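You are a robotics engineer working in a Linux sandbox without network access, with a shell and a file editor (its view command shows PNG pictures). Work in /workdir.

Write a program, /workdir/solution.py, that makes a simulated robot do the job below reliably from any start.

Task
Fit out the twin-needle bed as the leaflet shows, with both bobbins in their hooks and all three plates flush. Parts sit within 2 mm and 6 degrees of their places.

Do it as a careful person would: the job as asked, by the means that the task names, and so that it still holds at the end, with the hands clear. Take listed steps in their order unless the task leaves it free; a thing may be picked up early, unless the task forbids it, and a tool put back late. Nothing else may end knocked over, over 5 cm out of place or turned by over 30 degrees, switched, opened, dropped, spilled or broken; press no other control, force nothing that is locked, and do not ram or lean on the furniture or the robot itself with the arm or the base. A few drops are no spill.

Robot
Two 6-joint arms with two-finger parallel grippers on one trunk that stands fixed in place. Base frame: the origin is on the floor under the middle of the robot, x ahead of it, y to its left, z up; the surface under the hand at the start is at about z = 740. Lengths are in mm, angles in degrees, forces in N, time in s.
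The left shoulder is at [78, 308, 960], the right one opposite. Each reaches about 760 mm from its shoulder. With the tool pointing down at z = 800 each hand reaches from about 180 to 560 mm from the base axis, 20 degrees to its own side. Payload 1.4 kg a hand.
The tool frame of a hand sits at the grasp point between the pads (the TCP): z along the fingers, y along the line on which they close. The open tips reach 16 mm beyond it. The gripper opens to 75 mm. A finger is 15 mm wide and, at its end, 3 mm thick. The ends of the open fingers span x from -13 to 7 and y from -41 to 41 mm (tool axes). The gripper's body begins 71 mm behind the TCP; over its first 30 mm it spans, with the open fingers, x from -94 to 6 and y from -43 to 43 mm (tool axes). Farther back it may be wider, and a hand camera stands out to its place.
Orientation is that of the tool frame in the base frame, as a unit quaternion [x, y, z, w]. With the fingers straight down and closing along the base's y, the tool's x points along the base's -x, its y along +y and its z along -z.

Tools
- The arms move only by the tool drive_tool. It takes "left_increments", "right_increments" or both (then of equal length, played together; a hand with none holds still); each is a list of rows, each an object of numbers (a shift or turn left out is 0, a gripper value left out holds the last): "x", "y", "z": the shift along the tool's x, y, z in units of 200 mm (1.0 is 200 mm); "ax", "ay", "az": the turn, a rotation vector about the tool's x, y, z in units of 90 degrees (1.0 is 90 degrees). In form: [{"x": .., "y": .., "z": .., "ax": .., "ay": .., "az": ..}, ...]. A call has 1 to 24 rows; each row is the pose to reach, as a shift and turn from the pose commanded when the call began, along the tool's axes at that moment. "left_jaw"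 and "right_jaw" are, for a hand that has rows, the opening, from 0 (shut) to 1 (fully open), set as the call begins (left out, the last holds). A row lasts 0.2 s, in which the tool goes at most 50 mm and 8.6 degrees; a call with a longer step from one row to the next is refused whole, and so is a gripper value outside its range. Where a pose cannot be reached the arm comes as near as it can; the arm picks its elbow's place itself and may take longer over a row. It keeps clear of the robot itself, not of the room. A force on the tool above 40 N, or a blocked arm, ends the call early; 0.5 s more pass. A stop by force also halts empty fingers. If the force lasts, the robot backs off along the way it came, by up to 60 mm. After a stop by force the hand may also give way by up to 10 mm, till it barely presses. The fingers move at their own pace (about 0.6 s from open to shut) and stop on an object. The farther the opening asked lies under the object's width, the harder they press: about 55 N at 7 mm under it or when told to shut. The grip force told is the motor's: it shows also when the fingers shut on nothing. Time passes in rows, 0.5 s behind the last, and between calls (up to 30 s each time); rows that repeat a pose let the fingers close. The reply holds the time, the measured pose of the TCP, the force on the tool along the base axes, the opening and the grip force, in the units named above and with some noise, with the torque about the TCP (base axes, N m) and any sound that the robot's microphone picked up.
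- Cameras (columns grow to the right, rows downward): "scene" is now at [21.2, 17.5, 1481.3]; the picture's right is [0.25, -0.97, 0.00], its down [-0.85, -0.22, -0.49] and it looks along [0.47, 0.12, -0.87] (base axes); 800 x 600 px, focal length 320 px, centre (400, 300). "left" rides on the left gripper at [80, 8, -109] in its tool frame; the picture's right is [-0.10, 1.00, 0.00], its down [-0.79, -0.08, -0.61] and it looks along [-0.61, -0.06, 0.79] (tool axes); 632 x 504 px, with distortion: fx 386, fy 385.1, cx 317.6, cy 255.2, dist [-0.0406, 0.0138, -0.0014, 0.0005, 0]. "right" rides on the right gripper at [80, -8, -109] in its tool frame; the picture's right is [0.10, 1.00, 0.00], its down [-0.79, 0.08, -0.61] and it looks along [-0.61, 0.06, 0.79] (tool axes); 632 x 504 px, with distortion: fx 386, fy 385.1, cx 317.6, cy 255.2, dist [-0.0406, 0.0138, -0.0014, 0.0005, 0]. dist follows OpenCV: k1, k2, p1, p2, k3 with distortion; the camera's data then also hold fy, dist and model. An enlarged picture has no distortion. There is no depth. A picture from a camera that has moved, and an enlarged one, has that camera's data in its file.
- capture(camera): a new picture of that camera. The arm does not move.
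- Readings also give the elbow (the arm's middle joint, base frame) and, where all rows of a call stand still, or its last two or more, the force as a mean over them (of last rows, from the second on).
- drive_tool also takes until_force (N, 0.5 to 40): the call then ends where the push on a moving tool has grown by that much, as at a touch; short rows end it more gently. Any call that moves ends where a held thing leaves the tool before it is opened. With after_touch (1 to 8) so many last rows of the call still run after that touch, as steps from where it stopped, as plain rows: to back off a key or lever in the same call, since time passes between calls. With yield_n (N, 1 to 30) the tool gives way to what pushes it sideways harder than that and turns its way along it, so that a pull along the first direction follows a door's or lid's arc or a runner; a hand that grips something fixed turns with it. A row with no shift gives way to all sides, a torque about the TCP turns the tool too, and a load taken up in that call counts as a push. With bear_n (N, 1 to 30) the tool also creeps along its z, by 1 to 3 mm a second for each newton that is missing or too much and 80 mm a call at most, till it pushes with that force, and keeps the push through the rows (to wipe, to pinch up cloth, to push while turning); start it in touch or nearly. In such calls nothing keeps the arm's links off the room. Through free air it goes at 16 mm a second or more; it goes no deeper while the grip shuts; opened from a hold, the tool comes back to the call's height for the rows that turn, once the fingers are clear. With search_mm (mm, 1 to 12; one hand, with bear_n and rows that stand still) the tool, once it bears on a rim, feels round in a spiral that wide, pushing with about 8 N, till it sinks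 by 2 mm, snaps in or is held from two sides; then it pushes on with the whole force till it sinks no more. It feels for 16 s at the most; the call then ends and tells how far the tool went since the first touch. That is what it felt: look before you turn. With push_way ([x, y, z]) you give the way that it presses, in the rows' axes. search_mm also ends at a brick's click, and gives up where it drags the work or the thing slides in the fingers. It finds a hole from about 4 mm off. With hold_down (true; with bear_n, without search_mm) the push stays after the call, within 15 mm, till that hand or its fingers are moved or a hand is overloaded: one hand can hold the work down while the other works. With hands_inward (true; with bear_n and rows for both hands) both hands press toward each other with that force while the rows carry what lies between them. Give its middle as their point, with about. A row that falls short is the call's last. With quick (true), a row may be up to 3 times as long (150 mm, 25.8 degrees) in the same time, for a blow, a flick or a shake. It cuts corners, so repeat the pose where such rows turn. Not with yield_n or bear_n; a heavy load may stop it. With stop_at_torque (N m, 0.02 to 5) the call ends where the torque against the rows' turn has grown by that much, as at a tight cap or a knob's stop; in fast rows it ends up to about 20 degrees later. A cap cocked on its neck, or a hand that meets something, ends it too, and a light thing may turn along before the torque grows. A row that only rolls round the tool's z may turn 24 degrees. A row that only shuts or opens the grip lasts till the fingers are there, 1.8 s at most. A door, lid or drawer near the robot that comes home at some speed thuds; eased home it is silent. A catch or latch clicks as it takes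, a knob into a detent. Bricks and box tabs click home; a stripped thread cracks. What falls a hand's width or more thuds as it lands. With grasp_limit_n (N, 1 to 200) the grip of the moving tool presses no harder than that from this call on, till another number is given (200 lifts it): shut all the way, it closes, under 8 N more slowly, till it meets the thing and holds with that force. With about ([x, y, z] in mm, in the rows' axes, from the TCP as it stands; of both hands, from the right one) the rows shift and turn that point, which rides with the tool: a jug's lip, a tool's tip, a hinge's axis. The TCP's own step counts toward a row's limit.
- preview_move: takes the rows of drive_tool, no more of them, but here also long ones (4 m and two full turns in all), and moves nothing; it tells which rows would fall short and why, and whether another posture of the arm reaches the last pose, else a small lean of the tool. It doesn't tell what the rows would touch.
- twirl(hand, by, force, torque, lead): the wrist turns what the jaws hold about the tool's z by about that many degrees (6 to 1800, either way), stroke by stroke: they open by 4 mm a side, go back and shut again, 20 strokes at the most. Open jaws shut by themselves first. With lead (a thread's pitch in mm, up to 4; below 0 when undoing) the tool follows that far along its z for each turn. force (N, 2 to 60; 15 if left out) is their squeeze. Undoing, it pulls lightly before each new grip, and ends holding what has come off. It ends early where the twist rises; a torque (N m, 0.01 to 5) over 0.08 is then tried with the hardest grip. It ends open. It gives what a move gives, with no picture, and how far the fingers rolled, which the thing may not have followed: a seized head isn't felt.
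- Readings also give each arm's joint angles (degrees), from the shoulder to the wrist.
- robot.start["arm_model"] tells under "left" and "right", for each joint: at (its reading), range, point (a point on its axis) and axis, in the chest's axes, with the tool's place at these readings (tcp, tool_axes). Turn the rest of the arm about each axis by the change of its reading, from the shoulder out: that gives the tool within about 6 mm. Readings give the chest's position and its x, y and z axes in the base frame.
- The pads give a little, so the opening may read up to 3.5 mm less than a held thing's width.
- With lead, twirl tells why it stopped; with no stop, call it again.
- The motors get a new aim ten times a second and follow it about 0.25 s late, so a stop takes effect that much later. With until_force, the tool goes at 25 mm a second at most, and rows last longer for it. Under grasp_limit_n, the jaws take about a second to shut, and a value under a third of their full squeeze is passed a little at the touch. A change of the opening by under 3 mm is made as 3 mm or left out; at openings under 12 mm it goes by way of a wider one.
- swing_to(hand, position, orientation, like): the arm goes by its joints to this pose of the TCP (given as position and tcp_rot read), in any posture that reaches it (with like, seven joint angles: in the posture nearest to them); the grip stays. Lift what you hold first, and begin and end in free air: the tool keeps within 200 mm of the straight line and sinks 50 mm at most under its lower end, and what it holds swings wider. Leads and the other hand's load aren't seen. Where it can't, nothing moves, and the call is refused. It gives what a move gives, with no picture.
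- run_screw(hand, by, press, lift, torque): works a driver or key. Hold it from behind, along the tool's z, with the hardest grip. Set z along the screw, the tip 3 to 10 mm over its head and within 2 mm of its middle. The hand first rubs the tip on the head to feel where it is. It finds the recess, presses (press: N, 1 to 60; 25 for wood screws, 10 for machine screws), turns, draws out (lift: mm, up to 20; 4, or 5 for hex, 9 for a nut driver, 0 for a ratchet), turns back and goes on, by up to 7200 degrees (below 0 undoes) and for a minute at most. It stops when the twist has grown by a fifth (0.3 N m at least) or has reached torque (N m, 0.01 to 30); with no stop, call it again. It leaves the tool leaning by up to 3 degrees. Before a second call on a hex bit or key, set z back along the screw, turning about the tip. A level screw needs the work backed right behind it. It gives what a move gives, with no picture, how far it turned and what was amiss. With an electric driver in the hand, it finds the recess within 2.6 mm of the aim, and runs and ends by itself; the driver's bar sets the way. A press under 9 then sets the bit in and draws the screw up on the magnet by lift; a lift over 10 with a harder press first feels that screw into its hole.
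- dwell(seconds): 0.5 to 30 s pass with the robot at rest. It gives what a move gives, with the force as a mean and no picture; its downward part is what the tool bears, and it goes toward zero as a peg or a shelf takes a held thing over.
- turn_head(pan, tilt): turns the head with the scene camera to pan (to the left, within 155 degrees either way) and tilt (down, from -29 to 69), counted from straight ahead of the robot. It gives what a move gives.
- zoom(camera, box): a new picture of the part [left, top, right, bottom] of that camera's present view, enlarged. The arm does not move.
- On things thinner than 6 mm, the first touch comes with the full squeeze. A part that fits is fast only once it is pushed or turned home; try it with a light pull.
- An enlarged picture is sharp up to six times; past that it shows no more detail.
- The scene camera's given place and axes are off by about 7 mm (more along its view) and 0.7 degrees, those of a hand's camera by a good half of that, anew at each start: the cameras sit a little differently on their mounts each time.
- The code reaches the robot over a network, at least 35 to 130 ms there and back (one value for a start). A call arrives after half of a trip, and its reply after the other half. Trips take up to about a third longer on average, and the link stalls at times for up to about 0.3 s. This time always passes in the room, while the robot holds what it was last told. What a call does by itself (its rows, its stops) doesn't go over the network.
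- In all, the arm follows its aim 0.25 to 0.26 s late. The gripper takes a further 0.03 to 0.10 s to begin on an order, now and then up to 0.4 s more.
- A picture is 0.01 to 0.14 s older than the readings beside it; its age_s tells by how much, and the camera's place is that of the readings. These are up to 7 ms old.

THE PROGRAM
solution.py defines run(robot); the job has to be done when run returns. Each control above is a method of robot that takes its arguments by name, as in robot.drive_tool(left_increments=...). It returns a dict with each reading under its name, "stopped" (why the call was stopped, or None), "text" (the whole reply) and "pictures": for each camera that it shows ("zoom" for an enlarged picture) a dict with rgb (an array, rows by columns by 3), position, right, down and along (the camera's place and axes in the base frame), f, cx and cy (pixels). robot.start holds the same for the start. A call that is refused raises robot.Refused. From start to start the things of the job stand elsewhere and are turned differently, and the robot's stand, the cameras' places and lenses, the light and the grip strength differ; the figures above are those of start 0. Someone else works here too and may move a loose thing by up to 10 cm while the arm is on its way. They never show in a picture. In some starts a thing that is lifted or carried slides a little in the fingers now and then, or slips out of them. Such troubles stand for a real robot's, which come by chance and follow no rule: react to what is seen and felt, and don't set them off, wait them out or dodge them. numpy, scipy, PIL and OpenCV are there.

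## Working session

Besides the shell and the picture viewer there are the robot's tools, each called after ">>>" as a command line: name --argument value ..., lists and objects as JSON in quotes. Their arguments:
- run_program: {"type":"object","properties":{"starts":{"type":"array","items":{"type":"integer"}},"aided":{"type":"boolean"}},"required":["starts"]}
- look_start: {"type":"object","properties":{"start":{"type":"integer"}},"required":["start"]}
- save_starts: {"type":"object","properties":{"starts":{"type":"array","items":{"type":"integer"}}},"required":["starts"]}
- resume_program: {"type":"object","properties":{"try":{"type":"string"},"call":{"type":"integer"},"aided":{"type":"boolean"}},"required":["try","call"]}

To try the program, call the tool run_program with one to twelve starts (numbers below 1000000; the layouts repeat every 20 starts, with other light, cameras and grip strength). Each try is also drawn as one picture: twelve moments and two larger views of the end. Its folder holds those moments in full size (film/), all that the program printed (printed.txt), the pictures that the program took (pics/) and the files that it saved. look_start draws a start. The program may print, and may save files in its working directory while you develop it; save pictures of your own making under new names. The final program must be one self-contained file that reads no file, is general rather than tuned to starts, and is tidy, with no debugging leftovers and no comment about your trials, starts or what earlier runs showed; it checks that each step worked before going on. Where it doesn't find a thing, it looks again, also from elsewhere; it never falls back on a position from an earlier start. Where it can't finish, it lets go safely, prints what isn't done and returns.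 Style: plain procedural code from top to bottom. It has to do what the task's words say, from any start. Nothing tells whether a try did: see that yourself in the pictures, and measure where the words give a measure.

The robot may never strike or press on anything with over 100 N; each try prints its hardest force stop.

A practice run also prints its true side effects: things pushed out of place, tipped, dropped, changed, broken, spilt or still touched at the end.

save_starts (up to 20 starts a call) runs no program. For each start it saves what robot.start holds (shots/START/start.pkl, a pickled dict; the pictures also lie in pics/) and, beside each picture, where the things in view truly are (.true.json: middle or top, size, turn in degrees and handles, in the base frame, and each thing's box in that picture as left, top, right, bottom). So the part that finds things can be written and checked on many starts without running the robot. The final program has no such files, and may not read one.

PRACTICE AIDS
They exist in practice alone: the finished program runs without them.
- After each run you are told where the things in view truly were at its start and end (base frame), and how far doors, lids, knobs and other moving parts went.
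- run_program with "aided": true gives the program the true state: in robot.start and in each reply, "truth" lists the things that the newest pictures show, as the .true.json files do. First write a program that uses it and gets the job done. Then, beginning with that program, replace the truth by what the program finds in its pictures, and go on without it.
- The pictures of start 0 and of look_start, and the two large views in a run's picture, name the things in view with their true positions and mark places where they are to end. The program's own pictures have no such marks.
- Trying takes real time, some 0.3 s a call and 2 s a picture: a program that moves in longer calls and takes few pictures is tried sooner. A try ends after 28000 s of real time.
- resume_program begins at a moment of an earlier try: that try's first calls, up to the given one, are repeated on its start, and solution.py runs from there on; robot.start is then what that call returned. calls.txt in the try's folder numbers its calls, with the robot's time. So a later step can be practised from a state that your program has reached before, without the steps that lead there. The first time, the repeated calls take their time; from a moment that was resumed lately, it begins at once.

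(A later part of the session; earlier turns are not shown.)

```bash
cd /workdir && cat src/c_vision.py src/d_arm.py
```

```text
# ---------------------------------------------------------------- vision
# A view is a pinhole picture with its camera's pose.  A blocker is (solids, pose, margin):
# something that may stand between the camera and the shape that is looked for.

def view_of(picture):
    axes = np.column_stack([picture['right'], picture['down'], picture['along']])
    return {'image': cv2.GaussianBlur(np.asarray(picture['rgb'], np.float32), (0, 0), 0.6),
            'f': picture['f'], 'centre': np.array([picture['cx'], picture['cy']]) - 0.5,
            'pose': pose(Rotation.from_matrix(axes).as_matrix(), picture['position'])}


def project(view, points):
    local = (points - view['pose'][:3, 3]) @ view['pose'][:3, :3]
    return local[..., :2] / local[..., 2:].clip(1) * view['f'] + view['centre']


def on_plane(view, pixel, height):
    """The point at this height that is seen at the pixel."""
    sight = view['pose'][:3, :3] @ np.append((pixel - view['centre']) / view['f'], 1)
    return view['pose'][:3, 3] + sight * (height - view['pose'][2, 3]) / sight[2]


def scale_at(view, frame):
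    """Pixels per mm at this place."""
    return view['f'] / max(60.0, (frame[:3, 3] - view['pose'][:3, 3]) @ view['pose'][:3, 2])


def sample(view, pixels):
    pixels = pixels.astype(np.float32)
    return cv2.remap(view['image'], pixels[..., 0], pixels[..., 1], cv2.INTER_LINEAR, borderMode=cv2.BORDER_REPLICATE)


def visible_edges(view, model, frame, blockers):
    """The edge samples in sight: points, pixels, picture normals toward face one, looks."""
    eye = view['pose'][:3, 3]
    local_eye = apply(inverse(frame), eye)
    local, seen = outline(model['edges'], local_eye)
    points = apply(frame, local)
    pixels = project(view, points)
    seen &= ((pixels > 4) & (pixels < np.array(view['image'].shape[1::-1]) - 5)).all(1)
    seen &= (model['edges'][:, 10] != FINE) | (scale_at(view, frame) > 2.5)
    seen[seen] = ~screened(local[seen], local_eye, model['solids'], -0.15)
    for solids, place, margin in blockers:
        back = inverse(place)
        seen[seen] = ~screened(apply(back, points[seen]), apply(back, eye), solids, margin)
    edges, points, pixels = model['edges'][seen], points[seen], pixels[seen]
    along = np.cross(edges[:, 3:6], edges[:, 6:9]) @ frame[:3, :3].T
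    normals = unit(project(view, points + 0.1 * along) - pixels)[:, ::-1] * [1, -1]
    return points, pixels, normals, np.where(edges[:, 10] == FINE, LIGHTER, edges[:, 10])


def edge_hits(view, pixels, normals, looks, reach):
    """Every edge in the picture across each sample: its offset in pixels and strength (0 to 1)."""
    steps = np.arange(-reach - 1, reach + 2)
    lines = pixels[:, None] + normals[:, None] * steps[:, None]
    strips = [sample(view, lines + side * normals[:, None, ::-1] * [1, -1]) for side in (-2, -1, 0, 1, 2)]
    profile = np.mean(strips, 0)
    slope = gaussian_filter1d(profile, 0.7, axis=1, order=1)
    signed = length(slope) * np.sign(slope.sum(2))
    trough = 2 * (np.roll(profile, 2, 1) + np.roll(profile, -2, 1) - 2 * profile).mean(2) - 2 * length(slope)
    looks = looks[:, None]
    response = np.where(looks == SEAM, trough, np.where(looks == ANY, abs(signed), looks * signed))
    before, peak, after = response[:, :-2], response[:, 1:-1], response[:, 2:]
    square = (peak - 0.4 * length(strips[-1] - strips[0])[:, 1:-1]).clip(0)
    strength = ((square - GRAIN) / (square + GRAIN)).clip(0) * (peak > before) * (peak >= after)
    return steps[1:-1] + (0.5 * (before - after) / (before - 2 * peak + after - 1e-9)).clip(-1, 1), strength


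def fit(view, model, frame, expected, spread, blockers=(), reach=2.0):
    """Draws the pose onto the picture's edges; gives the share of them that is borne out, and the pose.

    The spread tells how far the pose may differ from the expected one, along and about its own axes.
    """
    stiffness = np.diag(1 / np.square(np.asarray(spread, float)))
    widest = max(3.0, reach * scale_at(view, frame))
    support = 0.0
    for span in (widest, max(2.0, widest / 3)):
        points, pixels, normals, looks = visible_edges(view, model, frame, blockers)
        if len(points) < 20:
            return 0.0, frame
        offsets, strength = edge_hits(view, pixels, normals, looks, int(span) + 1)
        axes = frame[:3, :3].T
        motions = [*axes, *(np.radians(np.cross(axis, points - frame[:3, 3])) for axis in axes)]
        slopes = np.column_stack([((project(view, points + 0.01 * m) - pixels) * normals).sum(1) * 100 for m in motions])
        gap = inverse(frame) @ expected
        prior, step = np.concatenate([gap[:3, 3], turn_of(gap)]), np.zeros(6)
        for width in np.geomspace(span * 0.7, 0.8, 8):
            weights = strength * np.exp(-0.5 * ((offsets - (slopes @ step)[:, None]) / width) ** 2)
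            best = np.arange(len(points)), weights.argmax(1)
            weighted = slopes.T * weights[best]
            step = np.linalg.solve(weighted @ slopes + stiffness, weighted @ offsets[best] + stiffness @ prior)
            support = weights[best].mean() - (step - prior) @ stiffness @ (step - prior) / (2 * len(points))
        frame = frame @ pose(turn(step[3:]), step[:3])
    return support, frame


def edge_maps(view, cell):
    """Coarse maps of edge strength: 16 by the direction of the lighter side, then 16 regardless of it."""
    smooth = cv2.GaussianBlur(view['image'], (0, 0), 0.8)
    du, dv = cv2.Sobel(smooth, -1, 1, 0) / 8, cv2.Sobel(smooth, -1, 0, 1) / 8
    power = du ** 2 + dv ** 2
    channel = power.argmax(2)[..., None]
    angle = np.arctan2(np.take_along_axis(dv, channel, 2), np.take_along_axis(du, channel, 2))[..., 0]
    size = np.sqrt(power.sum(2))
    peaked = (size / (cv2.dilate(size, np.ones((5, 5))) + 1e-6)) ** 2
    strength = (120 * peaked * ((size - GRAIN) / (size + GRAIN)).clip(0)).astype(np.uint8)
    bins = np.floor(angle * 8 / np.pi).astype(int) % 16
    maps = np.array([cv2.dilate(strength * (bins == k), np.ones((cell + 1, cell + 1)))[::cell, ::cell] for k in range(16)])
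    maps = np.maximum(maps, np.roll(maps, 1, 0))
    maps += np.array([cv2.dilate(layer, np.ones((3, 3))) for layer in maps])
    return np.concatenate([maps, np.maximum(maps, np.roll(maps, 8, 0))])


def slide(view, model, guesses, distance, blockers=()):
    """Slides each guessed pose across the picture to where its edges match best; the best come first."""
    scale = scale_at(view, guesses[0])
    cell = max(2, round(0.8 * scale))
    radius = int(distance * scale / cell) + 1
    maps = np.pad(edge_maps(view, cell), ((0, 0), (radius, radius + 1), (radius, radius + 1)))
    windows = np.lib.stride_tricks.sliding_window_view(maps, (2 * radius + 1, 2 * radius + 1), (1, 2))
    matches = []
    for guess in guesses:
        _, pixels, normals, looks = visible_edges(view, model, guess, blockers)
        direction = np.round(np.arctan2(normals[:, 1], normals[:, 0]) * 8 / np.pi).astype(int)
        layers = (direction + 8 * (looks == DARKER)) % 16 + 16 * (abs(looks) != 1)
        columns, rows = np.round(pixels / cell).astype(int).T
        votes = windows[layers, rows, columns].sum(0, np.int32) / (len(layers) + 10)
        for _ in range(2):
            row, column = np.unravel_index(votes.argmax(), votes.shape)
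            move = view['pose'][:3, :2] @ [column - radius, row - radius] * cell / scale_at(view, guess)
            matches.append((votes.max(), shifted(guess, move)))
            votes[max(0, row - 3):row + 4, max(0, column - 3):column + 4] = 0
    return [frame for _, frame in sorted(matches, key=lambda match: -match[0])]


def best(fits):
    return max(fits, key=lambda found: found[0])


def locate(view, model, expected, spread, blockers=(), count=60):
    """Searches for the shape within about twice the spread around the expected pose."""
    steps = np.random.default_rng(0).normal(size=(count, 6)) * spread * 0.8
    guesses = [expected] + [expected @ pose(turn(step[3:]), step[:3]) for step in steps]
    starts = [expected] + slide(view, model, guesses, 3 * max(spread[:3]), blockers)[:3 + count // 20]
    return best(fit(view, model, start, expected, spread, blockers) for start in starts)


def evidence(view, model, found, blockers):
    """Weighs a fit against fits of the same shape in which other edges show."""
    return (found[0] - 0.3) * len(visible_edges(view, model, found[1], blockers)[0])


def locate_tumbled(view, outlines, model, spot, distance, blockers):
    """Searches the outlines for the shape lying any way up near the spot, and fits it in the view."""
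    random = np.random.default_rng(0)
    guesses = [level(spot, random.uniform(0, 360)) @ pose(turn(random.normal(size=3) * tilt) @ turn(roll * X), 0) @ level(-5 * Z)
               for roll in (0, 0, 90, -90, 180) for tilt in (0, 10, 20, 30) for _ in range(120)]
    found = [fit(view, model, start, start, [6, 6, 6, 8, 8, 8], blockers)
             for start in slide(outlines, model, guesses, distance)[:30]]
    frame = max(found, key=lambda one: evidence(view, model, one, blockers))[1]
    middle = level(model['edges'][:, 2].mean() * Z)
    found += [locate(view, model, frame @ middle @ pose(turn(flip), 0) @ inverse(middle), [4, 4, 4, 5, 5, 5], blockers)
              for flip in (0 * X, 180 * X, 180 * Y, 180 * Z, 90 * X, -90 * X)]
    return max(found, key=lambda one: evidence(view, model, one, blockers))


def from_above(views):
    """Joins views taken from one point into a single one that looks straight down on the table."""
    eye = views[0]['pose'][:3, 3]
    scale = 1.6
    rows, columns = np.mgrid[:int(600 * scale), :int(1150 * scale)].astype(np.float32)
    points = np.dstack([780 - rows / scale, 650 - columns / scale, 0 * rows + TABLE])
    image, total = np.zeros(points.shape, np.float32), 1e-6
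    for view in views:
        pixels = project(view, points)
        weight = np.minimum(pixels, view['image'].shape[1::-1] - pixels).min(2, keepdims=True).clip(0) ** 2
        image, total = image + weight * sample(view, pixels), total + weight
    return {'image': (image / total).astype(np.float32), 'f': scale * (eye[2] - TABLE),
            'centre': scale * np.array([650 - eye[1], 780 - eye[0]]), 'pose': pose(np.column_stack([-Y, -X, -Z]), eye)}


# ---------------------------------------------------------------- arms
# Friction holds each joint until its command lies a degree or two beyond it, so moves are worked
# out joint by joint with that much added, and at rest the command is put back on the joint.

SIDES = {'left': 1, 'right': -1}
UPPER_ARM, FOREARM, WRIST, HAND = 264.0, 252.2, 74.0, np.array([44, 0, 166.3])
LOWEST, HIGHEST = np.array([-100, -60, 8, -60, -87, -117]), np.array([100, 100, 150, 101, 87, 117])
FRICTION = np.array([0.52, 2.15, 1.05, 1.35, 1.08, 0.82])
RESTING = np.array([0, -0.27, -0.25, -0.05, 0, 0])
PULSE_GAIN = np.array([0.65, 1.1, 1.0, 0.9, 0.7, 0.72])
PULSE_SCATTER = np.array([0.15, 0.1, 0.18, 0.13, 0.08, 0.1])
STIFFNESS = np.radians([80, 80, 80, 10, 10, 10])
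BACKLASH = 0.19
FIRM_GRIP, LIGHT_GRIP = 40, 8


def attitude(heading, lean):
    """The tool pointing down and leaning toward the heading, with its camera underneath."""
    return turn(heading * Z) @ turn(-lean * Y) @ np.diag([-1, 1, -1])


def shoulder(hand):
    return np.array([60, 300 * SIDES[hand], 960.0])


def joints_for(hand, frame):
    along = frame[:3, 2]
    wrist = apply(frame, -HAND) - shoulder(hand)
    out = unit(wrist * [1, 1, 0])
    across = np.cross(Z, out)
    link = unit(along - across * (along @ across))
    far, high = (wrist - WRIST * link) @ out - 20, (wrist - WRIST * link)[2]
    elbow = np.arccos(np.clip((far ** 2 + high ** 2 - UPPER_ARM ** 2 - FOREARM ** 2) / (2 * UPPER_ARM * FOREARM), -1, 1))
    lift = np.arctan2(far, high) - np.arctan2(FOREARM * np.sin(elbow), UPPER_ARM + FOREARM * np.cos(elbow))
    pitch = (np.arctan2(link @ out, link[2]) % (2 * np.pi)) - lift - elbow
    zero = np.cross(across, link)
    roll = np.arctan2(np.cross(zero, frame[:3, 0]) @ along, zero @ frame[:3, 0])
    return np.degrees([np.arctan2(out[1], out[0]), lift, elbow, pitch, np.arcsin(along @ across), roll])


def tool_at(hand, joints):
    frame = level(shoulder(hand))
    for angle, axis, link in zip(joints, (Z, Y, Y, Y, -X, Z), (20 * X, UPPER_ARM * Z, FOREARM * Z, WRIST * Z, 0 * Z, HAND)):
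        rotation = turn(angle * axis)
        frame = frame @ pose(rotation, rotation @ link)
    return frame


def difference(goal, frame):
    return np.concatenate([goal[:3, 3] - frame[:3, 3], turn_of(goal[:3, :3] @ frame[:3, :3].T)])


def between(start, goal, shift, swing):
    """Poses from start to goal, at most this far and this much turned from one another."""
    gap = difference(goal, start)
    count = int(max(length(gap[:3]) / shift, length(gap[3:]) / swing)) + 1
    return [pose(turn(gap[3:] * k / count) @ start[:3, :3], start[:3, 3] + gap[:3] * k / count) for k in range(1, count + 1)]


def new_arm(robot, hand):
    arm = {'robot': robot, 'hand': hand, 'friction': np.array([FRICTION, FRICTION]), 'parked': False, 'joints': np.zeros(6),
           'error': pose(turn(2.5 * Y), 0), 'lens': view_of(robot.start['pictures'][hand])}
    note(arm, robot.start)
    arm['mount'] = inverse(arm['read']) @ arm['lens']['pose']
    arm['tool_in_camera'] = inverse(arm['backlash'] @ arm['lens']['pose']) @ arm['read']
    return arm


def bearing(hand, frame):
    out = frame[:3, 3] - shoulder(hand)
    return np.degrees(np.arctan2(out[1], out[0]))


def note(arm, reply):
    """Takes the readings; the arm follows its first motor only once the backlash is taken up."""
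    hand, side = arm['hand'], SIDES[arm['hand']]
    joints = np.delete(reply[hand + '_joint angles'], 2) * [0, 1, 1, 1, side, -side] + [0, 0, -13.76, 13.76, -90 * side, 0]
    read = pose(Rotation.from_quat(reply[hand + '_tcp_rot']).as_matrix(), reply[hand + '_position'])
    motor = bearing(hand, read) - bearing(hand, tool_at(hand, joints))
    joints[0] = np.clip(arm['joints'][0], motor - BACKLASH, motor + BACKLASH)
    backlash = level(shoulder(hand), joints[0] - motor) @ level(-shoulder(hand))
    arm.update(joints=joints, width=reply[hand + '_width'], backlash=backlash, read=backlash @ read)


def error_at(arm, frame):
    """The turn and shift from the tool's read pose to its true one; the turn swings with the arm."""
    swing = turn(bearing(arm['hand'], frame) * Z)
    return swing @ arm['error'][:3, :3] @ swing.T, arm['error'][:3, 3], swing


def tool(arm):
    rotation, shift, _ = error_at(arm, arm['read'])
    return pose(rotation @ arm['read'][:3, :3], arm['read'][:3, 3] + shift)


def as_read(arm, frame):
    rotation, shift, _ = error_at(arm, frame)
    return pose(rotation.T @ frame[:3, :3], frame[:3, 3] - shift)


def anchor(arm, seen, known):
    """Corrects the arm's readings so that a thing seen by its camera comes to lie where it is known to be."""
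    true, swing = known @ inverse(seen) @ tool(arm), error_at(arm, arm['read'])[2]
    gap = difference(true, arm['read'])
    arm['error'] = pose(turn(swing.T @ gap[3:]), gap[:3])


def take_aim(arm):
    """Puts the arm's command on the pose where it stands, since all rows count from that command."""
    arm['aim'] = arm['read']
    orientation = Rotation.from_matrix(arm['aim'][:3, :3]).as_quat().tolist()
    try:
        note(arm, arm['robot'].swing_to(hand=arm['hand'], position=arm['aim'][:3, 3].tolist(), orientation=orientation))
    except arm['robot'].Refused:
        pass


def play(arm, commands, opening=None, **options):
    """Commands these joint angles row by row; tells whether all rows ran."""
    hand, aims = arm['hand'], [arm['aim']]
    for joints in commands:
        aims += between(aims[-1], tool_at(hand, np.clip(joints + RESTING, LOWEST, HIGHEST)), 49, 8.4)
    if opening is not None:
        options[hand + '_jaw'] = float(min(1, opening / 75))
    for first in range(1, len(aims), 24):
        steps = [inverse(arm['aim']) @ aim for aim in aims[first:first + 24]]
        rows = [dict(zip(('x', 'y', 'z', 'ax', 'ay', 'az'), np.append(step[:3, 3] / 200, turn_of(step) / 90).tolist()))
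                for step in steps]
        reply = arm['robot'].drive_tool(**{hand + '_increments': rows}, **options)
        note(arm, reply)
        arm['aim'] = aims[first + len(rows) - 1]
        if reply['stopped']:
            take_aim(arm)
            return False
    return True


def travel(arm, goals, pace=25, opening=None):
    """Moves the tool in straight lines through the goals, by so many mm a row."""
    path = [arm['read']]
    for goal in goals:
        path += between(path[-1], as_read(arm, goal), pace, pace / 4)
    joints = np.array([joints_for(arm['hand'], frame) for frame in path])
    steps = np.diff(joints, axis=0)
    commands = joints[1:] + 0.9 * FRICTION * np.clip(steps / (0.002 * pace), -1, 1)
    arm['parked'] = False
    return play(arm, [*commands, commands[-1], commands[-1], commands[-1], joints[-1]], opening)


def set_jaws(arm, opening, **options):
    return play(arm, [arm['joints']] * 7, opening, **options)


def levers(arm, held):
    """How a frame that rides with the tool shifts and turns for one degree of each joint."""
    frames = [tool_at(arm['hand'], arm['joints'] + step) @ held for step in (np.zeros(6), *np.eye(6))]
    return np.column_stack([difference(frame, frames[0]) for frame in frames[1:]])


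def pulse(arm, step):
    """Moves some joints by a little, and learns their friction from how far they went."""
    before, way = arm['joints'], ((step > 0).astype(int), np.arange(6))
    push = before + np.sign(step) * arm['friction'][way] + step / PULSE_GAIN
    if not play(arm, [before, push, push, before + step]):
        return False
    short = np.sign(step) * (before + step - arm['joints'])
    arm['friction'][way] += 0.5 * np.clip(short, -0.4, 0.4) / (1 + 2 * step ** 2)
    arm['friction'] = np.clip(arm['friction'], 0.6 * FRICTION, 1.5 * FRICTION)
    return True


def weighting(arm, held, tolerance):
    """Turns a miss into tolerances; a miss in height is counted along the shoulder's arc."""
    arc, shear = levers(arm, held)[:3, 1], np.eye(6)
    shear[:2, 2] = -arc[:2] / arc[2]
    return shear / np.array(tolerance, float)[:, None]


def miss(arm, held, goal, tolerance):
    return abs(weighting(arm, held, tolerance) @ difference(goal, tool(arm) @ held)).max()


def settle(arm, held, goal, tolerance):
    """Brings a frame that rides with the tool to the goal, its turn first, stirring as few joints as will do."""
    for _ in range(8):
        weights, gap = weighting(arm, held, tolerance), difference(goal, tool(arm) @ held)
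        if abs(weights @ gap).max() < 0.8:
            break
        if abs(weights @ gap)[3:5].max() > 1.1:
            weights[:3] /= 3.5
        gap, slopes, choices = weights @ gap, weights @ levers(arm, held), []
        for code in range(64):
            used = slopes * (code >> np.arange(6) & 1)
            power = (used ** 2).sum(0)
            step = np.linalg.solve(used.T @ used + np.diag(0.002 * power + 1e-6), used.T @ gap)
            scatter = power @ (0.5 * PULSE_SCATTER ** 2 + 0.002 * step ** 2)
            choices.append((((gap - used @ step) ** 2).sum() + scatter + 0.15 * bool(code), code, step))
        step = min(choices)[2]
        if not step.any() or not pulse(arm, step / max(1, abs(step).max() / 2.5)):
            break


def sink(arm, held, depth):
    """Lowers the tool by the shoulder alone, so that friction keeps the other joints in line."""
    rate = -levers(arm, held)[2, 1]
    pushes = np.linspace(0, depth / rate, int(abs(depth) / 1.5) + 2) + np.sign(depth) * arm['friction'][int(depth > 0), 1]
    return play(arm, [arm['joints'] + push * np.eye(6)[1] for push in (*pushes, pushes[-1], depth / rate)])


def wiggle(arm, held, force):
    """Bears on the held part with this force (N) and rocks the joints free of their friction."""
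    push = np.degrees(levers(arm, held)[:3].T) @ force / 1000 / STIFFNESS
    rocking = np.sign(np.sin(np.outer(np.arange(18) + 0.5, np.pi / np.array([3, 9, 3, 2, 3, 2.5]))))
    rocking[:, 1] = 1
    commands = [arm['joints'] + push * min(1, (k + 1) / 4) + FRICTION * way for k, way in enumerate(rocking)]
    return play(arm, commands) and play(arm, [arm['joints']])


def park(arm):
    if not arm['parked']:
        side, here = SIDES[arm['hand']], tool(arm)
        travel(arm, [shifted(here, max(0, 880 - here[2, 3]) * Z), pose(attitude(20 * side, 14), [310, 430 * side, 960])], 32)
        take_aim(arm)
        arm.update(parked=True, friction=(arm['friction'] + FRICTION) / 2)
```

```bash
cd /workdir && sed -n 1,300p src/e_task.py
```

```text
# ---------------------------------------------------------------- looking

def zoom_on(robot, camera, lens, point, span):
    """An enlarged view about so many mm wide around the point; the lens is the camera's whole view."""
    size = np.array(lens['image'].shape[1::-1])
    half = size / 2 * min(1, span * scale_at(lens, level(point)) / size[0])
    middle = np.clip(project(lens, np.array(point, float)), half, size - half)
    corners = np.round(np.append(middle - half, middle + half)).astype(int).tolist()
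    return view_of(robot.zoom(camera=camera, box=corners)['pictures']['zoom'])


def look(arm, point, span):
    """A hand's view around the point; it also tells how the arm has crept since its last readings."""
    view = zoom_on(arm['robot'], arm['hand'], dict(arm['lens'], pose=tool(arm) @ arm['mount']), point, span)
    arm['read'] = arm['backlash'] @ view['pose'] @ arm['tool_in_camera']
    return dict(view, pose=tool(arm) @ arm['mount'])


def fingers(arm):
    return finger_shape(arm['width'])['solids'], tool(arm), 1.0


def close_up(arm, part, place, extra=0):
    return look(arm, apply(place, 5 * Z), 36 + 1.5 * part['radius'] + extra)


def bed_and_parts(job):
    return [(BED['solids'], job['bed'], 0)] + [(part['solids'], job['bed'] @ seat, 0) for part, seat in job['fitted']]


def over_bed(job, place, margin=0):
    return (abs((inverse(job['bed']) @ place)[:2, 3]) < np.add([80, 125], margin)).all()


def survey(job):
    """Takes a view of the whole table with the head camera."""
    robot = job['robot']
    for arm in job['arms']:
        park(arm)
    lens = view_of(robot.capture(camera='scene')['pictures']['scene'])
    view = from_above([zoom_on(robot, 'scene', lens, [x, y, TABLE], 480) for x in (340, 600) for y in (-270, 70, 410)])
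    job['view'] = dict(view, pose=job['levelling'] @ view['pose'])


def find_bed(job):
    """Finds the bed, and from it how the head camera errs; tells whether it was seen."""
    for pan, tilt in ((0, 58), (14, 52), (-14, 64)):
        job['robot'].turn_head(pan=pan, tilt=tilt)
        survey(job)
        view = job['view']
        guesses = [level([x, y, BED_TOP], yaw) for x in (450, 620) for y in (-70, 100, 270) for yaw in np.arange(-9, 10, 1.5)]
        support, bed = best(fit(view, BED, guess, guess, [20, 20, 20, 2, 2, 3], reach=4)
                            for guess in slide(view, BED, guesses, 90)[:5])
        if support > 0.3:
            sight = bed[:3, 3] - view['pose'][:3, 3]
            job['bed'] = level(bed[:3, 3] + sight * (BED_TOP - bed[2, 3]) / sight[2], yaw_of(bed))
            job['levelling'] = job['bed'] @ inverse(bed)
            return True
    return False


def colour_fits(view, part, frame):
    spots = np.outer(np.linspace(-6, 6, 5), X)
    if part is BOBBIN:
        toward = unit(apply(inverse(frame), view['pose'][:3, 3]) * [1, 1, 0])
        spots = 12 * toward + 5 * Z + np.outer(np.linspace(-4, 4, 5), np.cross(Z, toward))
    elif part is PLATE:
        spots = np.array([[x, y, 2] for x in (-29, 29) for y in (-10, 0, 10)])
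    else:
        spots += (11 if part is COVER else 5) * Z
    red, green, blue = np.median(sample(view, project(view, apply(frame, spots))[None])[0], 0)
    if part is BOBBIN:
        return red > 2.2 * blue
    if part is PLATE:
        return red > 1.25 * blue or green > 235
    if part is GUIDE:
        return blue > 1.45 * red
    return green < 170 and 0.8 * red < blue < 1.45 * red


def find_upright(job, part, view, spots):
    """The poses of the parts of this kind that stand upright near the spots, off the bed."""
    starts, places = [], []
    for guess in slide(view, part, [level(spot, yaw) for spot in spots for yaw in range(0, part['period'], 6)], 80)[:400]:
        if len(starts) < 12 and sum(length(guess[:3, 3] - other[:3, 3]) < 15 for other in starts) < 3:
            on_bed = over_bed(job, level(on_plane(view, project(view, guess[:3, 3]), BED_TOP)))
            starts += untried(job, [guess]) if colour_fits(view, part, guess) and not on_bed else []
    for support, frame in sorted((fit(view, part, start, start, [20, 20, 6, 2, 2, 10]) for start in starts),
                                 key=lambda found: -found[0]):
        if support > (0.48 if places else 0.38) and all(length((frame - other)[:3, 3]) > 24 for other in places):
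            places.append(level(frame[:3, 3], yaw_of(frame)))
    return places


def around_bed(job):
    return [apply(job['bed'], [x, y, TABLE + 12 - BED_TOP]) for x in (-280, -130, 20) for y in range(-400, 360, 150)]


def find_by_hand(job, part):
    """Looks over the table with the hands' cameras until an upright part of this kind shows."""
    for spot in around_bed(job):
        arm = min(job['arms'], key=lambda arm: length(spot - shoulder(arm['hand'])))
        hover = pose(attitude(bearing(arm['hand'], level(spot)), -10), spot + 130 * Z - 70 * unit(spot - shoulder(arm['hand'])))
        if strain(job, arm, hover, 75) < 100:
            move_over(job, arm, hover, 75)
            places = find_upright(job, part, look(arm, spot, 330), [spot])
            if places:
                return places
    return []


def find_moved(job, part, before):
    """The poses, likeliest first, of a part that lies where the table has changed since the view before."""
    view, found = job['view'], []
    change = np.log((view['image'] + 25) / (before['image'] + 25))
    changed = length(cv2.GaussianBlur(change - np.median(change, (0, 1)), (0, 0), 1.5)) > 0.25
    changed = cv2.dilate(cv2.erode(changed.astype(np.uint8), np.ones((6, 6))), np.ones((15, 15)))
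    _, _, sizes, middles = cv2.connectedComponentsWithStats(changed)
    outlines = dict(view, image=view['image'] - before['image'])
    for pixel in middles[np.argsort(-sizes[:, cv2.CC_STAT_AREA])[1:7]]:
        high = level(on_plane(view, pixel, BED_TOP - 4))
        spot = high[:3, 3] if over_bed(job, high) else on_plane(view, pixel, TABLE + 12)
        if -430 < spot[1] - job['bed'][1, 3] < 430:
            found.append(locate_tumbled(view, outlines, part, spot, part['radius'], bed_and_parts(job)))
    found.sort(key=lambda one: -evidence(view, part, one, bed_and_parts(job)))
    return [place for support, place in found if support > 0.33 and colour_fits(view, part, place)]


def untried(job, places):
    return [place for place in places if all(length((place - other)[:2, 3]) > 12 for other in job['empty'])]


def search(job, part, before, last_seen):
    """Where to look next for a lost part: where the table has changed, where it was last, then anywhere."""
    survey(job)
    return (untried(job, find_moved(job, part, before) + last_seen)[:1]
            or find_upright(job, part, job['view'], around_bed(job)) or find_by_hand(job, part))


def see_bed(job, arm, point, blockers=(), afresh=False):
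    """Fits the bed in a hand's view around the point and corrects the arm by it; tells whether it was seen."""
    bed, view = job['bed'], look(arm, point, 300 if afresh else 180)
    blockers = [*blockers, fingers(arm), *bed_and_parts(job)[1:]]
    support, seen = (0, bed) if afresh else fit(view, BED, bed, bed, [3, 3, 3, 1, 1, 1], blockers)
    if support < 0.55:
        support, seen = locate(view, BED, bed, [7, 7, 7, 2, 2, 2] if afresh else [3, 3, 3, 0.7, 0.7, 0.7], blockers, 200)
        support, seen = locate(view, BED, seen, [3, 3, 2, 0.7, 0.7, 0.7], blockers)
    if support > 0.4:
        anchor(arm, seen, bed)
    return support > 0.4


def see_held(arm, part, held):
    """The held part's pose in the tool from a close view, or None if it is not seen there."""
    expected = tool(arm) @ held
    view = close_up(arm, part, expected)
    support, seen = locate(view, part, expected, [1.5, 1.5, 1.5, 2, 2, 2], [fingers(arm)])
    if support < 0.42:
        support, seen = best([(support, seen), locate(view, part, expected, [4, 4, 4, 6, 6, 6], [fingers(arm)], 400)])
    return inverse(tool(arm)) @ seen if support > 0.3 else None


def calibrate(job, arm):
    """Finds from the fingers where the hand's camera truly sits, and from the bed how the arm errs."""
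    side = SIDES[arm['hand']]
    for x, y, lean in ((-70, 40, 22), (-100, 90, 26), (-60, 0, 30)):
        move_over(job, arm, job['bed'] @ pose(attitude(-20 * side, lean), [x, y * side, 70]), 75)
        support, seen = locate(look(arm, tool(arm)[:3, 3], 170), finger_shape(arm['width']), tool(arm), [4, 4, 4, 0.4, 0.4, 0.4])
        if support > 0.55:
            arm['mount'] = inverse(seen) @ tool(arm) @ arm['mount']
            if see_bed(job, arm, job['bed'][:3, 3], afresh=True):
                return True
    return False


# ---------------------------------------------------------------- planning

def grasp_in(grip, lean):
    """The part's pose in the tool that holds it by this grip, leaning so far."""
    return inverse(grip @ pose(attitude(0, lean), -attitude(0, lean) @ [2.5, 0, 15.5]))


def hand_points(opening):
    """Points on the outside of the fingers and the gripper's body, in tool axes."""
    half = [[x, opening / 2 + y, z] for back, y, z in ((-5, 3, 16), (-14, 5, 4), (-23, 7, -8), (-41, 17, -34))
            for x in (7, (7 + back) / 2, back)] + [[8, 70, -56], [-94, 70, -71]]
    return np.vstack([half, np.multiply(half, [1, -1, 1])])


def strain(job, arm, frame, opening):
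    """How awkward this tool pose is for the arm; infinite where it cannot be had."""
    lean, roll = np.degrees(np.arcsin(-frame[2, :2].clip(-1, 1)))
    if frame[2, 2] > -0.5 or lean < -34:
        return np.inf
    for height in (40, 0):
        joints = joints_for(arm['hand'], as_read(arm, shifted(frame, height * Z)))
        if (joints < LOWEST + 8).any() or (joints > HIGHEST - 8).any():
            return np.inf
    points = apply(inverse(job['bed']) @ frame, np.vstack([arm['mount'][:3, 3], hand_points(opening)]))
    room = clearance(points, BED['solids'])
    if room[0] < 26 or points[0, 2] < TABLE + 40 - BED_TOP or points[1:, 2].min() < frame[2, 3] - BED_TOP - 36:
        return np.inf
    misses = sum((length(difference(frame, other).reshape(2, 3)) < [20, 25]).all() for other in job['missed'])
    return (60 * misses + max(0, 58 - joints[2]) ** 2 / 16 + max(0, 40 - joints[2]) ** 2 / 2 + 0.2 * abs(joints[4])
            + 0.03 * abs(joints[5]) + abs(roll) + abs(lean - 14) / 2 + max(0, lean - 30) ** 2 / 8
            + 6 * (1 - room[1:]).clip(0).sum())


def ways_round(part, place):
    """The poses in which the part looks as it does in this one."""
    ways = [place @ level(0, yaw) for yaw in range(0, 360, part['period'])]
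    if part is BOBBIN or part is PLATE:
        ways += [way @ pose(turn(180 * X), part['edges'][:, 2].max().round() * Z) for way in ways]
    return ways


def easiest(job, arm, part, place, held, width):
    """The least strain over the ways round of the part, and that pose of it."""
    return min(((strain(job, arm, way @ inverse(held), width + 7), way) for way in ways_round(part, place)),
               key=lambda way: way[0])


def plan_carry(job, part, source, seat):
    """The easiest way for one hand to bring the part from the source into its seat."""
    plans = []
    for arm in job['arms']:
        for width, grip in part['grips']:
            for lean in range(14, 47, 4):
                held = grasp_in(grip, lean)
                (first, start), (second, end) = (easiest(job, arm, part, place, held, width) for place in (source, seat))
                plans.append(dict(cost=first + second, arm=arm, width=width, held=held, source=start, target=end, direct=True))
    return min(plans, key=lambda plan: plan['cost'])


def free_spot(job):
    """A bare place on the table before the bed that both hands reach."""
    view = job['view']
    spots = np.array([[x, y, TABLE] for x in range(310, int(job['bed'][0, 3]) - 140, 10) for y in range(-120, 200, 10)])
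    smooth = cv2.GaussianBlur(view['image'], (0, 0), 2) + 1
    tint = smooth / smooth.sum(2, keepdims=True)
    columns, rows = project(view, spots).astype(int).T
    bare = length(tint - np.median(tint[rows, columns], 0)) < 0.03
    room = cv2.distanceTransform(bare.astype(np.uint8), cv2.DIST_L2, 5)[rows, columns] / scale_at(view, level(spots[0]))
    return spots[np.argmax(room.clip(0, 70) - 0.1 * length(spots[:, :2] - [370, 20]))]


def plan_set_down(job, part, source, seat):
    """The best way to set the part down on the table, for the other hand or to bring it upright."""
    onward = [plan_carry(job, part, level(job['spot'], yaw), seat)['cost'] for yaw in range(0, part['period'], 15)]
    plan = {'cost': np.inf}
    for arm in job['arms']:
        ends = [pose(attitude(heading, lean), job['spot'] + 18 * Z)
                for heading in range(-135, 136, 15) for lean in (-30, -10, 14, 22, 30, 38)]
        ends = [(effort, end) for end in ends for effort in [strain(job, arm, end, 50)] if effort < np.inf]
        for width, grip in part['grips'] + part['spare_grips']:
            for lean in range(-178, 180, 8):
                held = grasp_in(grip, lean)
                first, start = easiest(job, arm, part, source, held, width)
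                for effort, end in ends if first < np.inf else []:
                    lying = end @ held
                    quarters, rest = round(tilt_of(lying) / 90), abs(wrap(tilt_of(lying), 90))
                    if rest > 27 or (quarters == 1 and abs(lying[2, 1]) < 0.8):
                        continue
                    later = 400 * quarters + 60 * lying[0, 2] if quarters else onward[round(yaw_of(lying) / 15) % len(onward)]
                    cost = first + effort / 2 + rest + later + 15
                    if cost < plan['cost']:
                        plan = dict(cost=cost, arm=arm, width=width, held=held, source=start, direct=False,
                                    target=pose(lying[:3, :3], job['spot']))
    return plan


def plan_move(job, part, places, seat):
    plan = min((plan_carry(job, part, place, seat) for place in places), key=lambda plan: plan['cost'])
    others = [plan_set_down(job, part, place, seat) for place in places if plan['cost'] > 60]
    return min([plan] + others, key=lambda plan: plan['cost'])


# ---------------------------------------------------------------- handling

def move_over(job, arm, goal, opening=None):
    """Lifts the empty hand clear of everything, crosses to the goal and comes down to it."""
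    for other in job['arms']:
        if other is not arm:
            park(other)
    here = tool(arm)
    height = max(BED_TOP + 50, goal[2, 3])
    return travel(arm, [shifted(here, max(0, height - here[2, 3]) * Z), shifted(goal, (height - goal[2, 3]) * Z), goal],
                  opening=opening)


def way_out(job, part, place):
    """Waypoints from over a place to the table before the bed, low and clear of the bed's opening."""
    x, y, z = (inverse(job['bed']) @ place)[:3, 3]
    front, low, high = -100 - part['radius'], TABLE + 44 - BED_TOP, 20
    if over_bed(job, place):
        return [[x, y, high], [front, y, high], [front, y, low]]
    low = max(low, z + 14)
    if x > front and abs(y) > 125:
```

```bash
cd /workdir && sed -n 300,600p src/e_task.py
```

```text
    if x > front and abs(y) > 125:
        return [[x, y, low], [front, np.sign(y) * (145 + part['radius']), low]]
    return [[x, y, low]]


def carry(job, arm, part, held, target):
    """Carries the held part to just over the target."""
    here = tool(arm) @ held
    path = way_out(job, part, here) + way_out(job, part, target)[::-1]
    if over_bed(job, here) and over_bed(job, target):
        path = [path[0], path[-1]]
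    frames = [pose((target if k else here)[:3, :3], point) for k, point in enumerate(apply(job['bed'], path))]
    return travel(arm, [shifted(frame, -(part['edges'][:, :3] @ frame[2, :3]).min() * Z) @ inverse(held) for frame in frames], 16)


def holding(plan):
    return abs(plan['arm']['width'] - plan['width'] + 1) < 4


def examine(job, part, plan, fallen):
    """Looks at the part from just over it; gives its pose, or None."""
    arm, place = plan['arm'], plan['source']
    hover = shifted(place @ inverse(plan['held']), (70 if fallen else 40) * Z)
    if over_bed(job, place):
        hover[2, 3] = max(hover[2, 3], BED_TOP + 45)
    move_over(job, arm, hover, 75)
    if over_bed(job, place) and not see_bed(job, arm, place[:3, 3], [(part['solids'], place, 2)], afresh=True):
        return None
    view, blockers = close_up(arm, part, place, 100 if fallen else 70), [fingers(arm)] + bed_and_parts(job)
    found = [locate(view, part, place, [9, 9, 7, 2.5, 2.5, 3], blockers, 150)]
    if fallen:
        found.append(locate_tumbled(view, view, part, apply(place, 5 * Z), 45, blockers))
    support, seen = max(found, key=lambda one: evidence(view, part, one, blockers))
    return levelled(job, arm, seen) if support > 0.38 else None


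def levelled(job, arm, seen):
    """A part that seems nearly level off the bed is level, and the arm is corrected by it."""
    if tilt_of(seen) > 4 or over_bed(job, seen):
        return seen
    place = level(seen[:3, 3], yaw_of(seen))
    anchor(arm, seen, place)
    return place


def let_go(arm, opening):
    set_jaws(arm, opening)
    travel(arm, [shifted(tool(arm), 22 * Z)], 3)


def pick(job, part, plan, fallen):
    """Grasps and lifts the part; gives its pose in the tool, or None."""
    arm, held, place = plan['arm'], plan['held'], plan['source']
    opening = plan['width'] + (10 if fallen or over_bed(job, place, 45) else 22)
    across = (place @ inverse(held))[:3, 1]
    up, tolerance = unit(Z - across * across[2]), np.array([1.6, 1.4, 1.1, 2.5, 2.5, 2.5])
    for height in (17, 2, 0, 0, 0):
        if height:
            travel(arm, [shifted(place @ inverse(held), height * up)], 4 + height / 4, opening)
        if height < 3:
            settle(arm, held, place, tolerance)
        support, seen = locate(close_up(arm, part, place), part, place, [2, 2, 2, 1.5, 1.5, 1.5],
                               [fingers(arm)] + bed_and_parts(job))
        if support > 0.33:
            place = levelled(job, arm, seen)
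        elif height > 3:
            return None
        if miss(arm, held, place, tolerance) < 1.2:
            break
    if miss(arm, held, place, tolerance) < 3.5:
        if part is PLATE:
            sink(arm, held, 4)
        held = inverse(tool(arm)) @ place
        set_jaws(arm, 0, grasp_limit_n=FIRM_GRIP)
        held = see_held(arm, part, held) if holding(plan) else None
        if held is not None and travel(arm, [shifted(tool(arm), 12 * Z)], 4) and holding(plan):
            return held
    job['missed'].append(plan['source'] @ inverse(plan['held']))
    let_go(arm, opening)
    return None


def put_down(job, part, plan, held):
    """Leaves the held part on the table, unless it is lost on the way; gives where, if it stands upright."""
    arm, target = plan['arm'], pose(plan['target'][:3, :3], job['spot'])
    if carry(job, arm, part, held, target):
        travel(arm, [shifted(tool(arm), -28 * Z)], 6)
    for _ in range(12):
        if not holding(plan):
            return None
        height = tool(arm)[2, 3]
        sink(arm, held, 9)
        if height - tool(arm)[2, 3] < 4:
            break
    place = tool(arm) @ held
    let_go(arm, plan['width'] + 20)
    return level([*place[:2, 3], TABLE], yaw_of(place)) if tilt_of(place) < 12 else None


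def watch(job, part, plan, held, afresh=False):
    """Sees both the held part and the bed; gives the part's pose in the tool, or None.

    A picture tells a part's distance least well, so that is kept unless the part has slid.
    """
    arm = plan['arm']
    seen = see_held(arm, part, held) if holding(plan) else None
    if seen is None:
        return None
    eye = arm['mount'][:3, 3]
    kept = pose(seen[:3, :3], eye + unit(seen[:3, 3] - eye) * length(held[:3, 3] - eye))
    held = kept if length(kept[:3, 3] - held[:3, 3]) < 0.7 and not afresh else seen
    here = tool(arm) @ held
    return held if see_bed(job, arm, here[:3, 3], [(part['solids'], here, 1.5)], afresh) else None


def standing_out(arm, part, place, seat):
    """How far the part's highest point lies over its seat, allowing for doubt about its distance."""
    sight = unit((place - tool(arm) @ arm['mount'])[:3, 3])
    doubt = 0.8 * part['depth'] - 1.5
    place = shifted(place, sight * np.clip((seat - place)[:2, 3] @ sight[:2] / (1 - sight[2] ** 2), -doubt, doubt))
    gaps = apply(place, part['edges'][:, :3]) - apply(seat, part['edges'][:, :3])
    return abs(gaps[:, 2]).max() if length(gaps[:, :2].mean(0)) < 1.6 else np.inf


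def line_up(job, part, plan, held, entry):
    """Steers the held part to just over the entry; gives its pose in the tool, or None."""
    arm, tolerance = plan['arm'], [1.0 if part['depth'] < 5 else 0.45, 0.4, 1.3, *part['slack']]
    arc = levers(arm, held)[:3, 1]
    goal = shifted(entry, 2.8 * arc / arc[2])
    for attempt in range(5):
        settle(arm, held, goal, tolerance)
        held = watch(job, part, plan, held)
        if held is None or miss(arm, held, goal, tolerance) < 1.1 + 0.15 * attempt:
            break
    return held


def slide_home(job, part, plan, held, corner):
    """Pushes a plate toward its lower edge, in a grip so light that it can tip flat; tells whether it did."""
    arm, seat, way = plan['arm'], plan['target'], corner
    set_jaws(arm, 0, grasp_limit_n=LIGHT_GRIP)
    for force in (2.2, 2.8, 3.4):
        wiggle(arm, held, force * way - (1.2 + force / 2) * Z)
        held = watch(job, part, plan, held)
        if held is None:
            return False
        place = tool(arm) @ held
        if standing_out(arm, part, place, seat) < 0.55 * part['depth']:
            return True
        gap = (seat - place)[:3, 3]
        way = np.array([1 if place[0, 2] > 0 else -0.6, 0.5 * np.sign(gap[1]) if abs(gap[1]) > 0.4 else 0, 0])
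    set_jaws(arm, 0, grasp_limit_n=FIRM_GRIP)
    return False


def ease_home(job, part, plan, held):
    """Works a part down over its pins; tells whether it went, and gives its pose in the tool.

    A part that has landed on its pins is known to be at their height, which tells its distance.
    """
    arm, seat = plan['arm'], plan['target']
    for force in (1.0, 1.6, 0):
        held = watch(job, part, plan, held)
        if held is None or standing_out(arm, part, tool(arm) @ held, seat) < 0.55 * part['depth']:
            return held is not None, held
        sight, over = (held - arm['mount'])[:3, 3], (tool(arm) @ held - seat)[2, 3] - part['depth']
        if over > -2.5:
            held = shifted(held, -sight * np.clip(over, -1.2, 1.2) / (tool(arm)[2, :3] @ sight))
        gap = (seat - tool(arm) @ held)[:3, 3] * [1, 1, 0]
        if not force or length(gap) > 1:
            return False, held
        wiggle(arm, held, force * unit(gap) - (1.2 + force) * Z)


def insert(job, part, plan, held):
    """Brings the held part into its seat, a plate with one far corner first; tells whether it went in."""
    arm, seat = plan['arm'], plan['target']
    held = watch(job, part, plan, held, afresh=True) if carry(job, arm, part, held, seat) else None
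    corner, entry = job['bed'][:3, :3] @ [1, -0.4 * SIDES[arm['hand']], 0], shifted(seat, part['depth'] * Z)
    if part is PLATE or part is COVER:
        entry = pose(turn(np.cross(Z, 1.9 * corner)) @ seat[:3, :3], entry[:3, 3] - corner * [1.7, 0.6, 0] + 0.6 * Z)
    if held is None or not travel(arm, [shifted(entry @ inverse(held), 6 * Z)], 4):
        return False
    for _ in range(4):
        held = line_up(job, part, plan, held, entry)
        if held is None:
            return False
        sink(arm, held, (tool(arm) @ held)[2, 3] - seat[2, 3] + 1)
        if part is PLATE or part is COVER:
            home = slide_home(job, part, plan, held, corner)
        else:
            home, held = ease_home(job, part, plan, held)
        if home or held is None:
            return home
        sink(arm, held, -7)
        held = watch(job, part, plan, held)
        if held is None:
            return False
    return False


def inspect(job, arm, part, seat):
    """Where the part lies that was let go at this seat, or None if it is not seen near it."""
    if not see_bed(job, arm, seat[:3, 3], [(part['solids'], seat, 0)]):
        return None
    support, seen = locate(close_up(arm, part, seat), part, seat, [2, 2, 2, 2, 2, 2], [fingers(arm)] + bed_and_parts(job))
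    return seen if support > 0.35 else None


def approach(job, part, places, seat, fallen):
    """Brings a hand over one of the parts; gives a plan that rests on its own view of it, or None."""
    plan = first = plan_move(job, part, places, seat)
    for attempt in range(3):
        place = examine(job, part, plan, fallen and not attempt) if plan['cost'] < np.inf else None
        if place is None:
            break
        if length(difference(place, plan['source'])[3:]) < 7 and (attempt or not fallen):
            return dict(plan, source=place)
        plan = plan_move(job, part, [place], seat)
    job['empty'].append(first['source'])
    return None


def is_seated(arm, part, place, seat):
    return any(standing_out(arm, part, place, way) < 1.5 for way in ways_round(part, seat)
               if length(difference(way, place)[3:]) < 8)


def install(job, part, seat):
    """Fetches a part of this kind and fits it, looking for it again wherever it is lost."""
    survey(job)
    job.update(spot=free_spot(job), empty=[], missed=[])
    before, last_seen, fallen = job['view'], [], False
    places = find_upright(job, part, before, around_bed(job))
    for _ in range(14):
        if not places:
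            places, fallen = search(job, part, before, last_seen), True
        plan = approach(job, part, places, seat, fallen) if places else None
        if plan is None:
            places, job['empty'] = [], job['empty'] if places else []
            continue
        arm, place = plan['arm'], None
        if is_seated(arm, part, plan['source'], seat):
            return True
        held = pick(job, part, plan, fallen)
        if held is not None and plan['direct'] and insert(job, part, plan, held):
            let_go(arm, plan['width'] + part['release'])
            place = inspect(job, arm, part, plan['target'])
            if place is not None and is_seated(arm, part, place, seat):
                return True
        elif held is not None and holding(plan):
            place = put_down(job, part, plan, held)
        below = tool(arm) @ plan['held']
        last_seen = [level([*below[:2, 3], BED_TOP - 5 if over_bed(job, below) else TABLE + 5], yaw_of(below))]
        places, fallen, job['empty'] = [] if place is None else [place], False, []
    return False


def run(robot):
    job = {'robot': robot, 'arms': [new_arm(robot, hand) for hand in SIDES], 'levelling': np.eye(4), 'fitted': []}
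    for arm in job['arms']:
        take_aim(arm)
    if find_bed(job) and all(calibrate(job, arm) for arm in job['arms']):
        for part, seat in STEPS:
            if not install(job, part, job['bed'] @ seat):
                break
            job['fitted'].append((part, seat))
    for arm in job['arms']:
        park(arm)
    missing = [part['name'] for part, _ in STEPS[len(job['fitted']):]]
    print('Not fitted: ' + ', '.join(missing) if missing else 'The bed is fitted out.')
```

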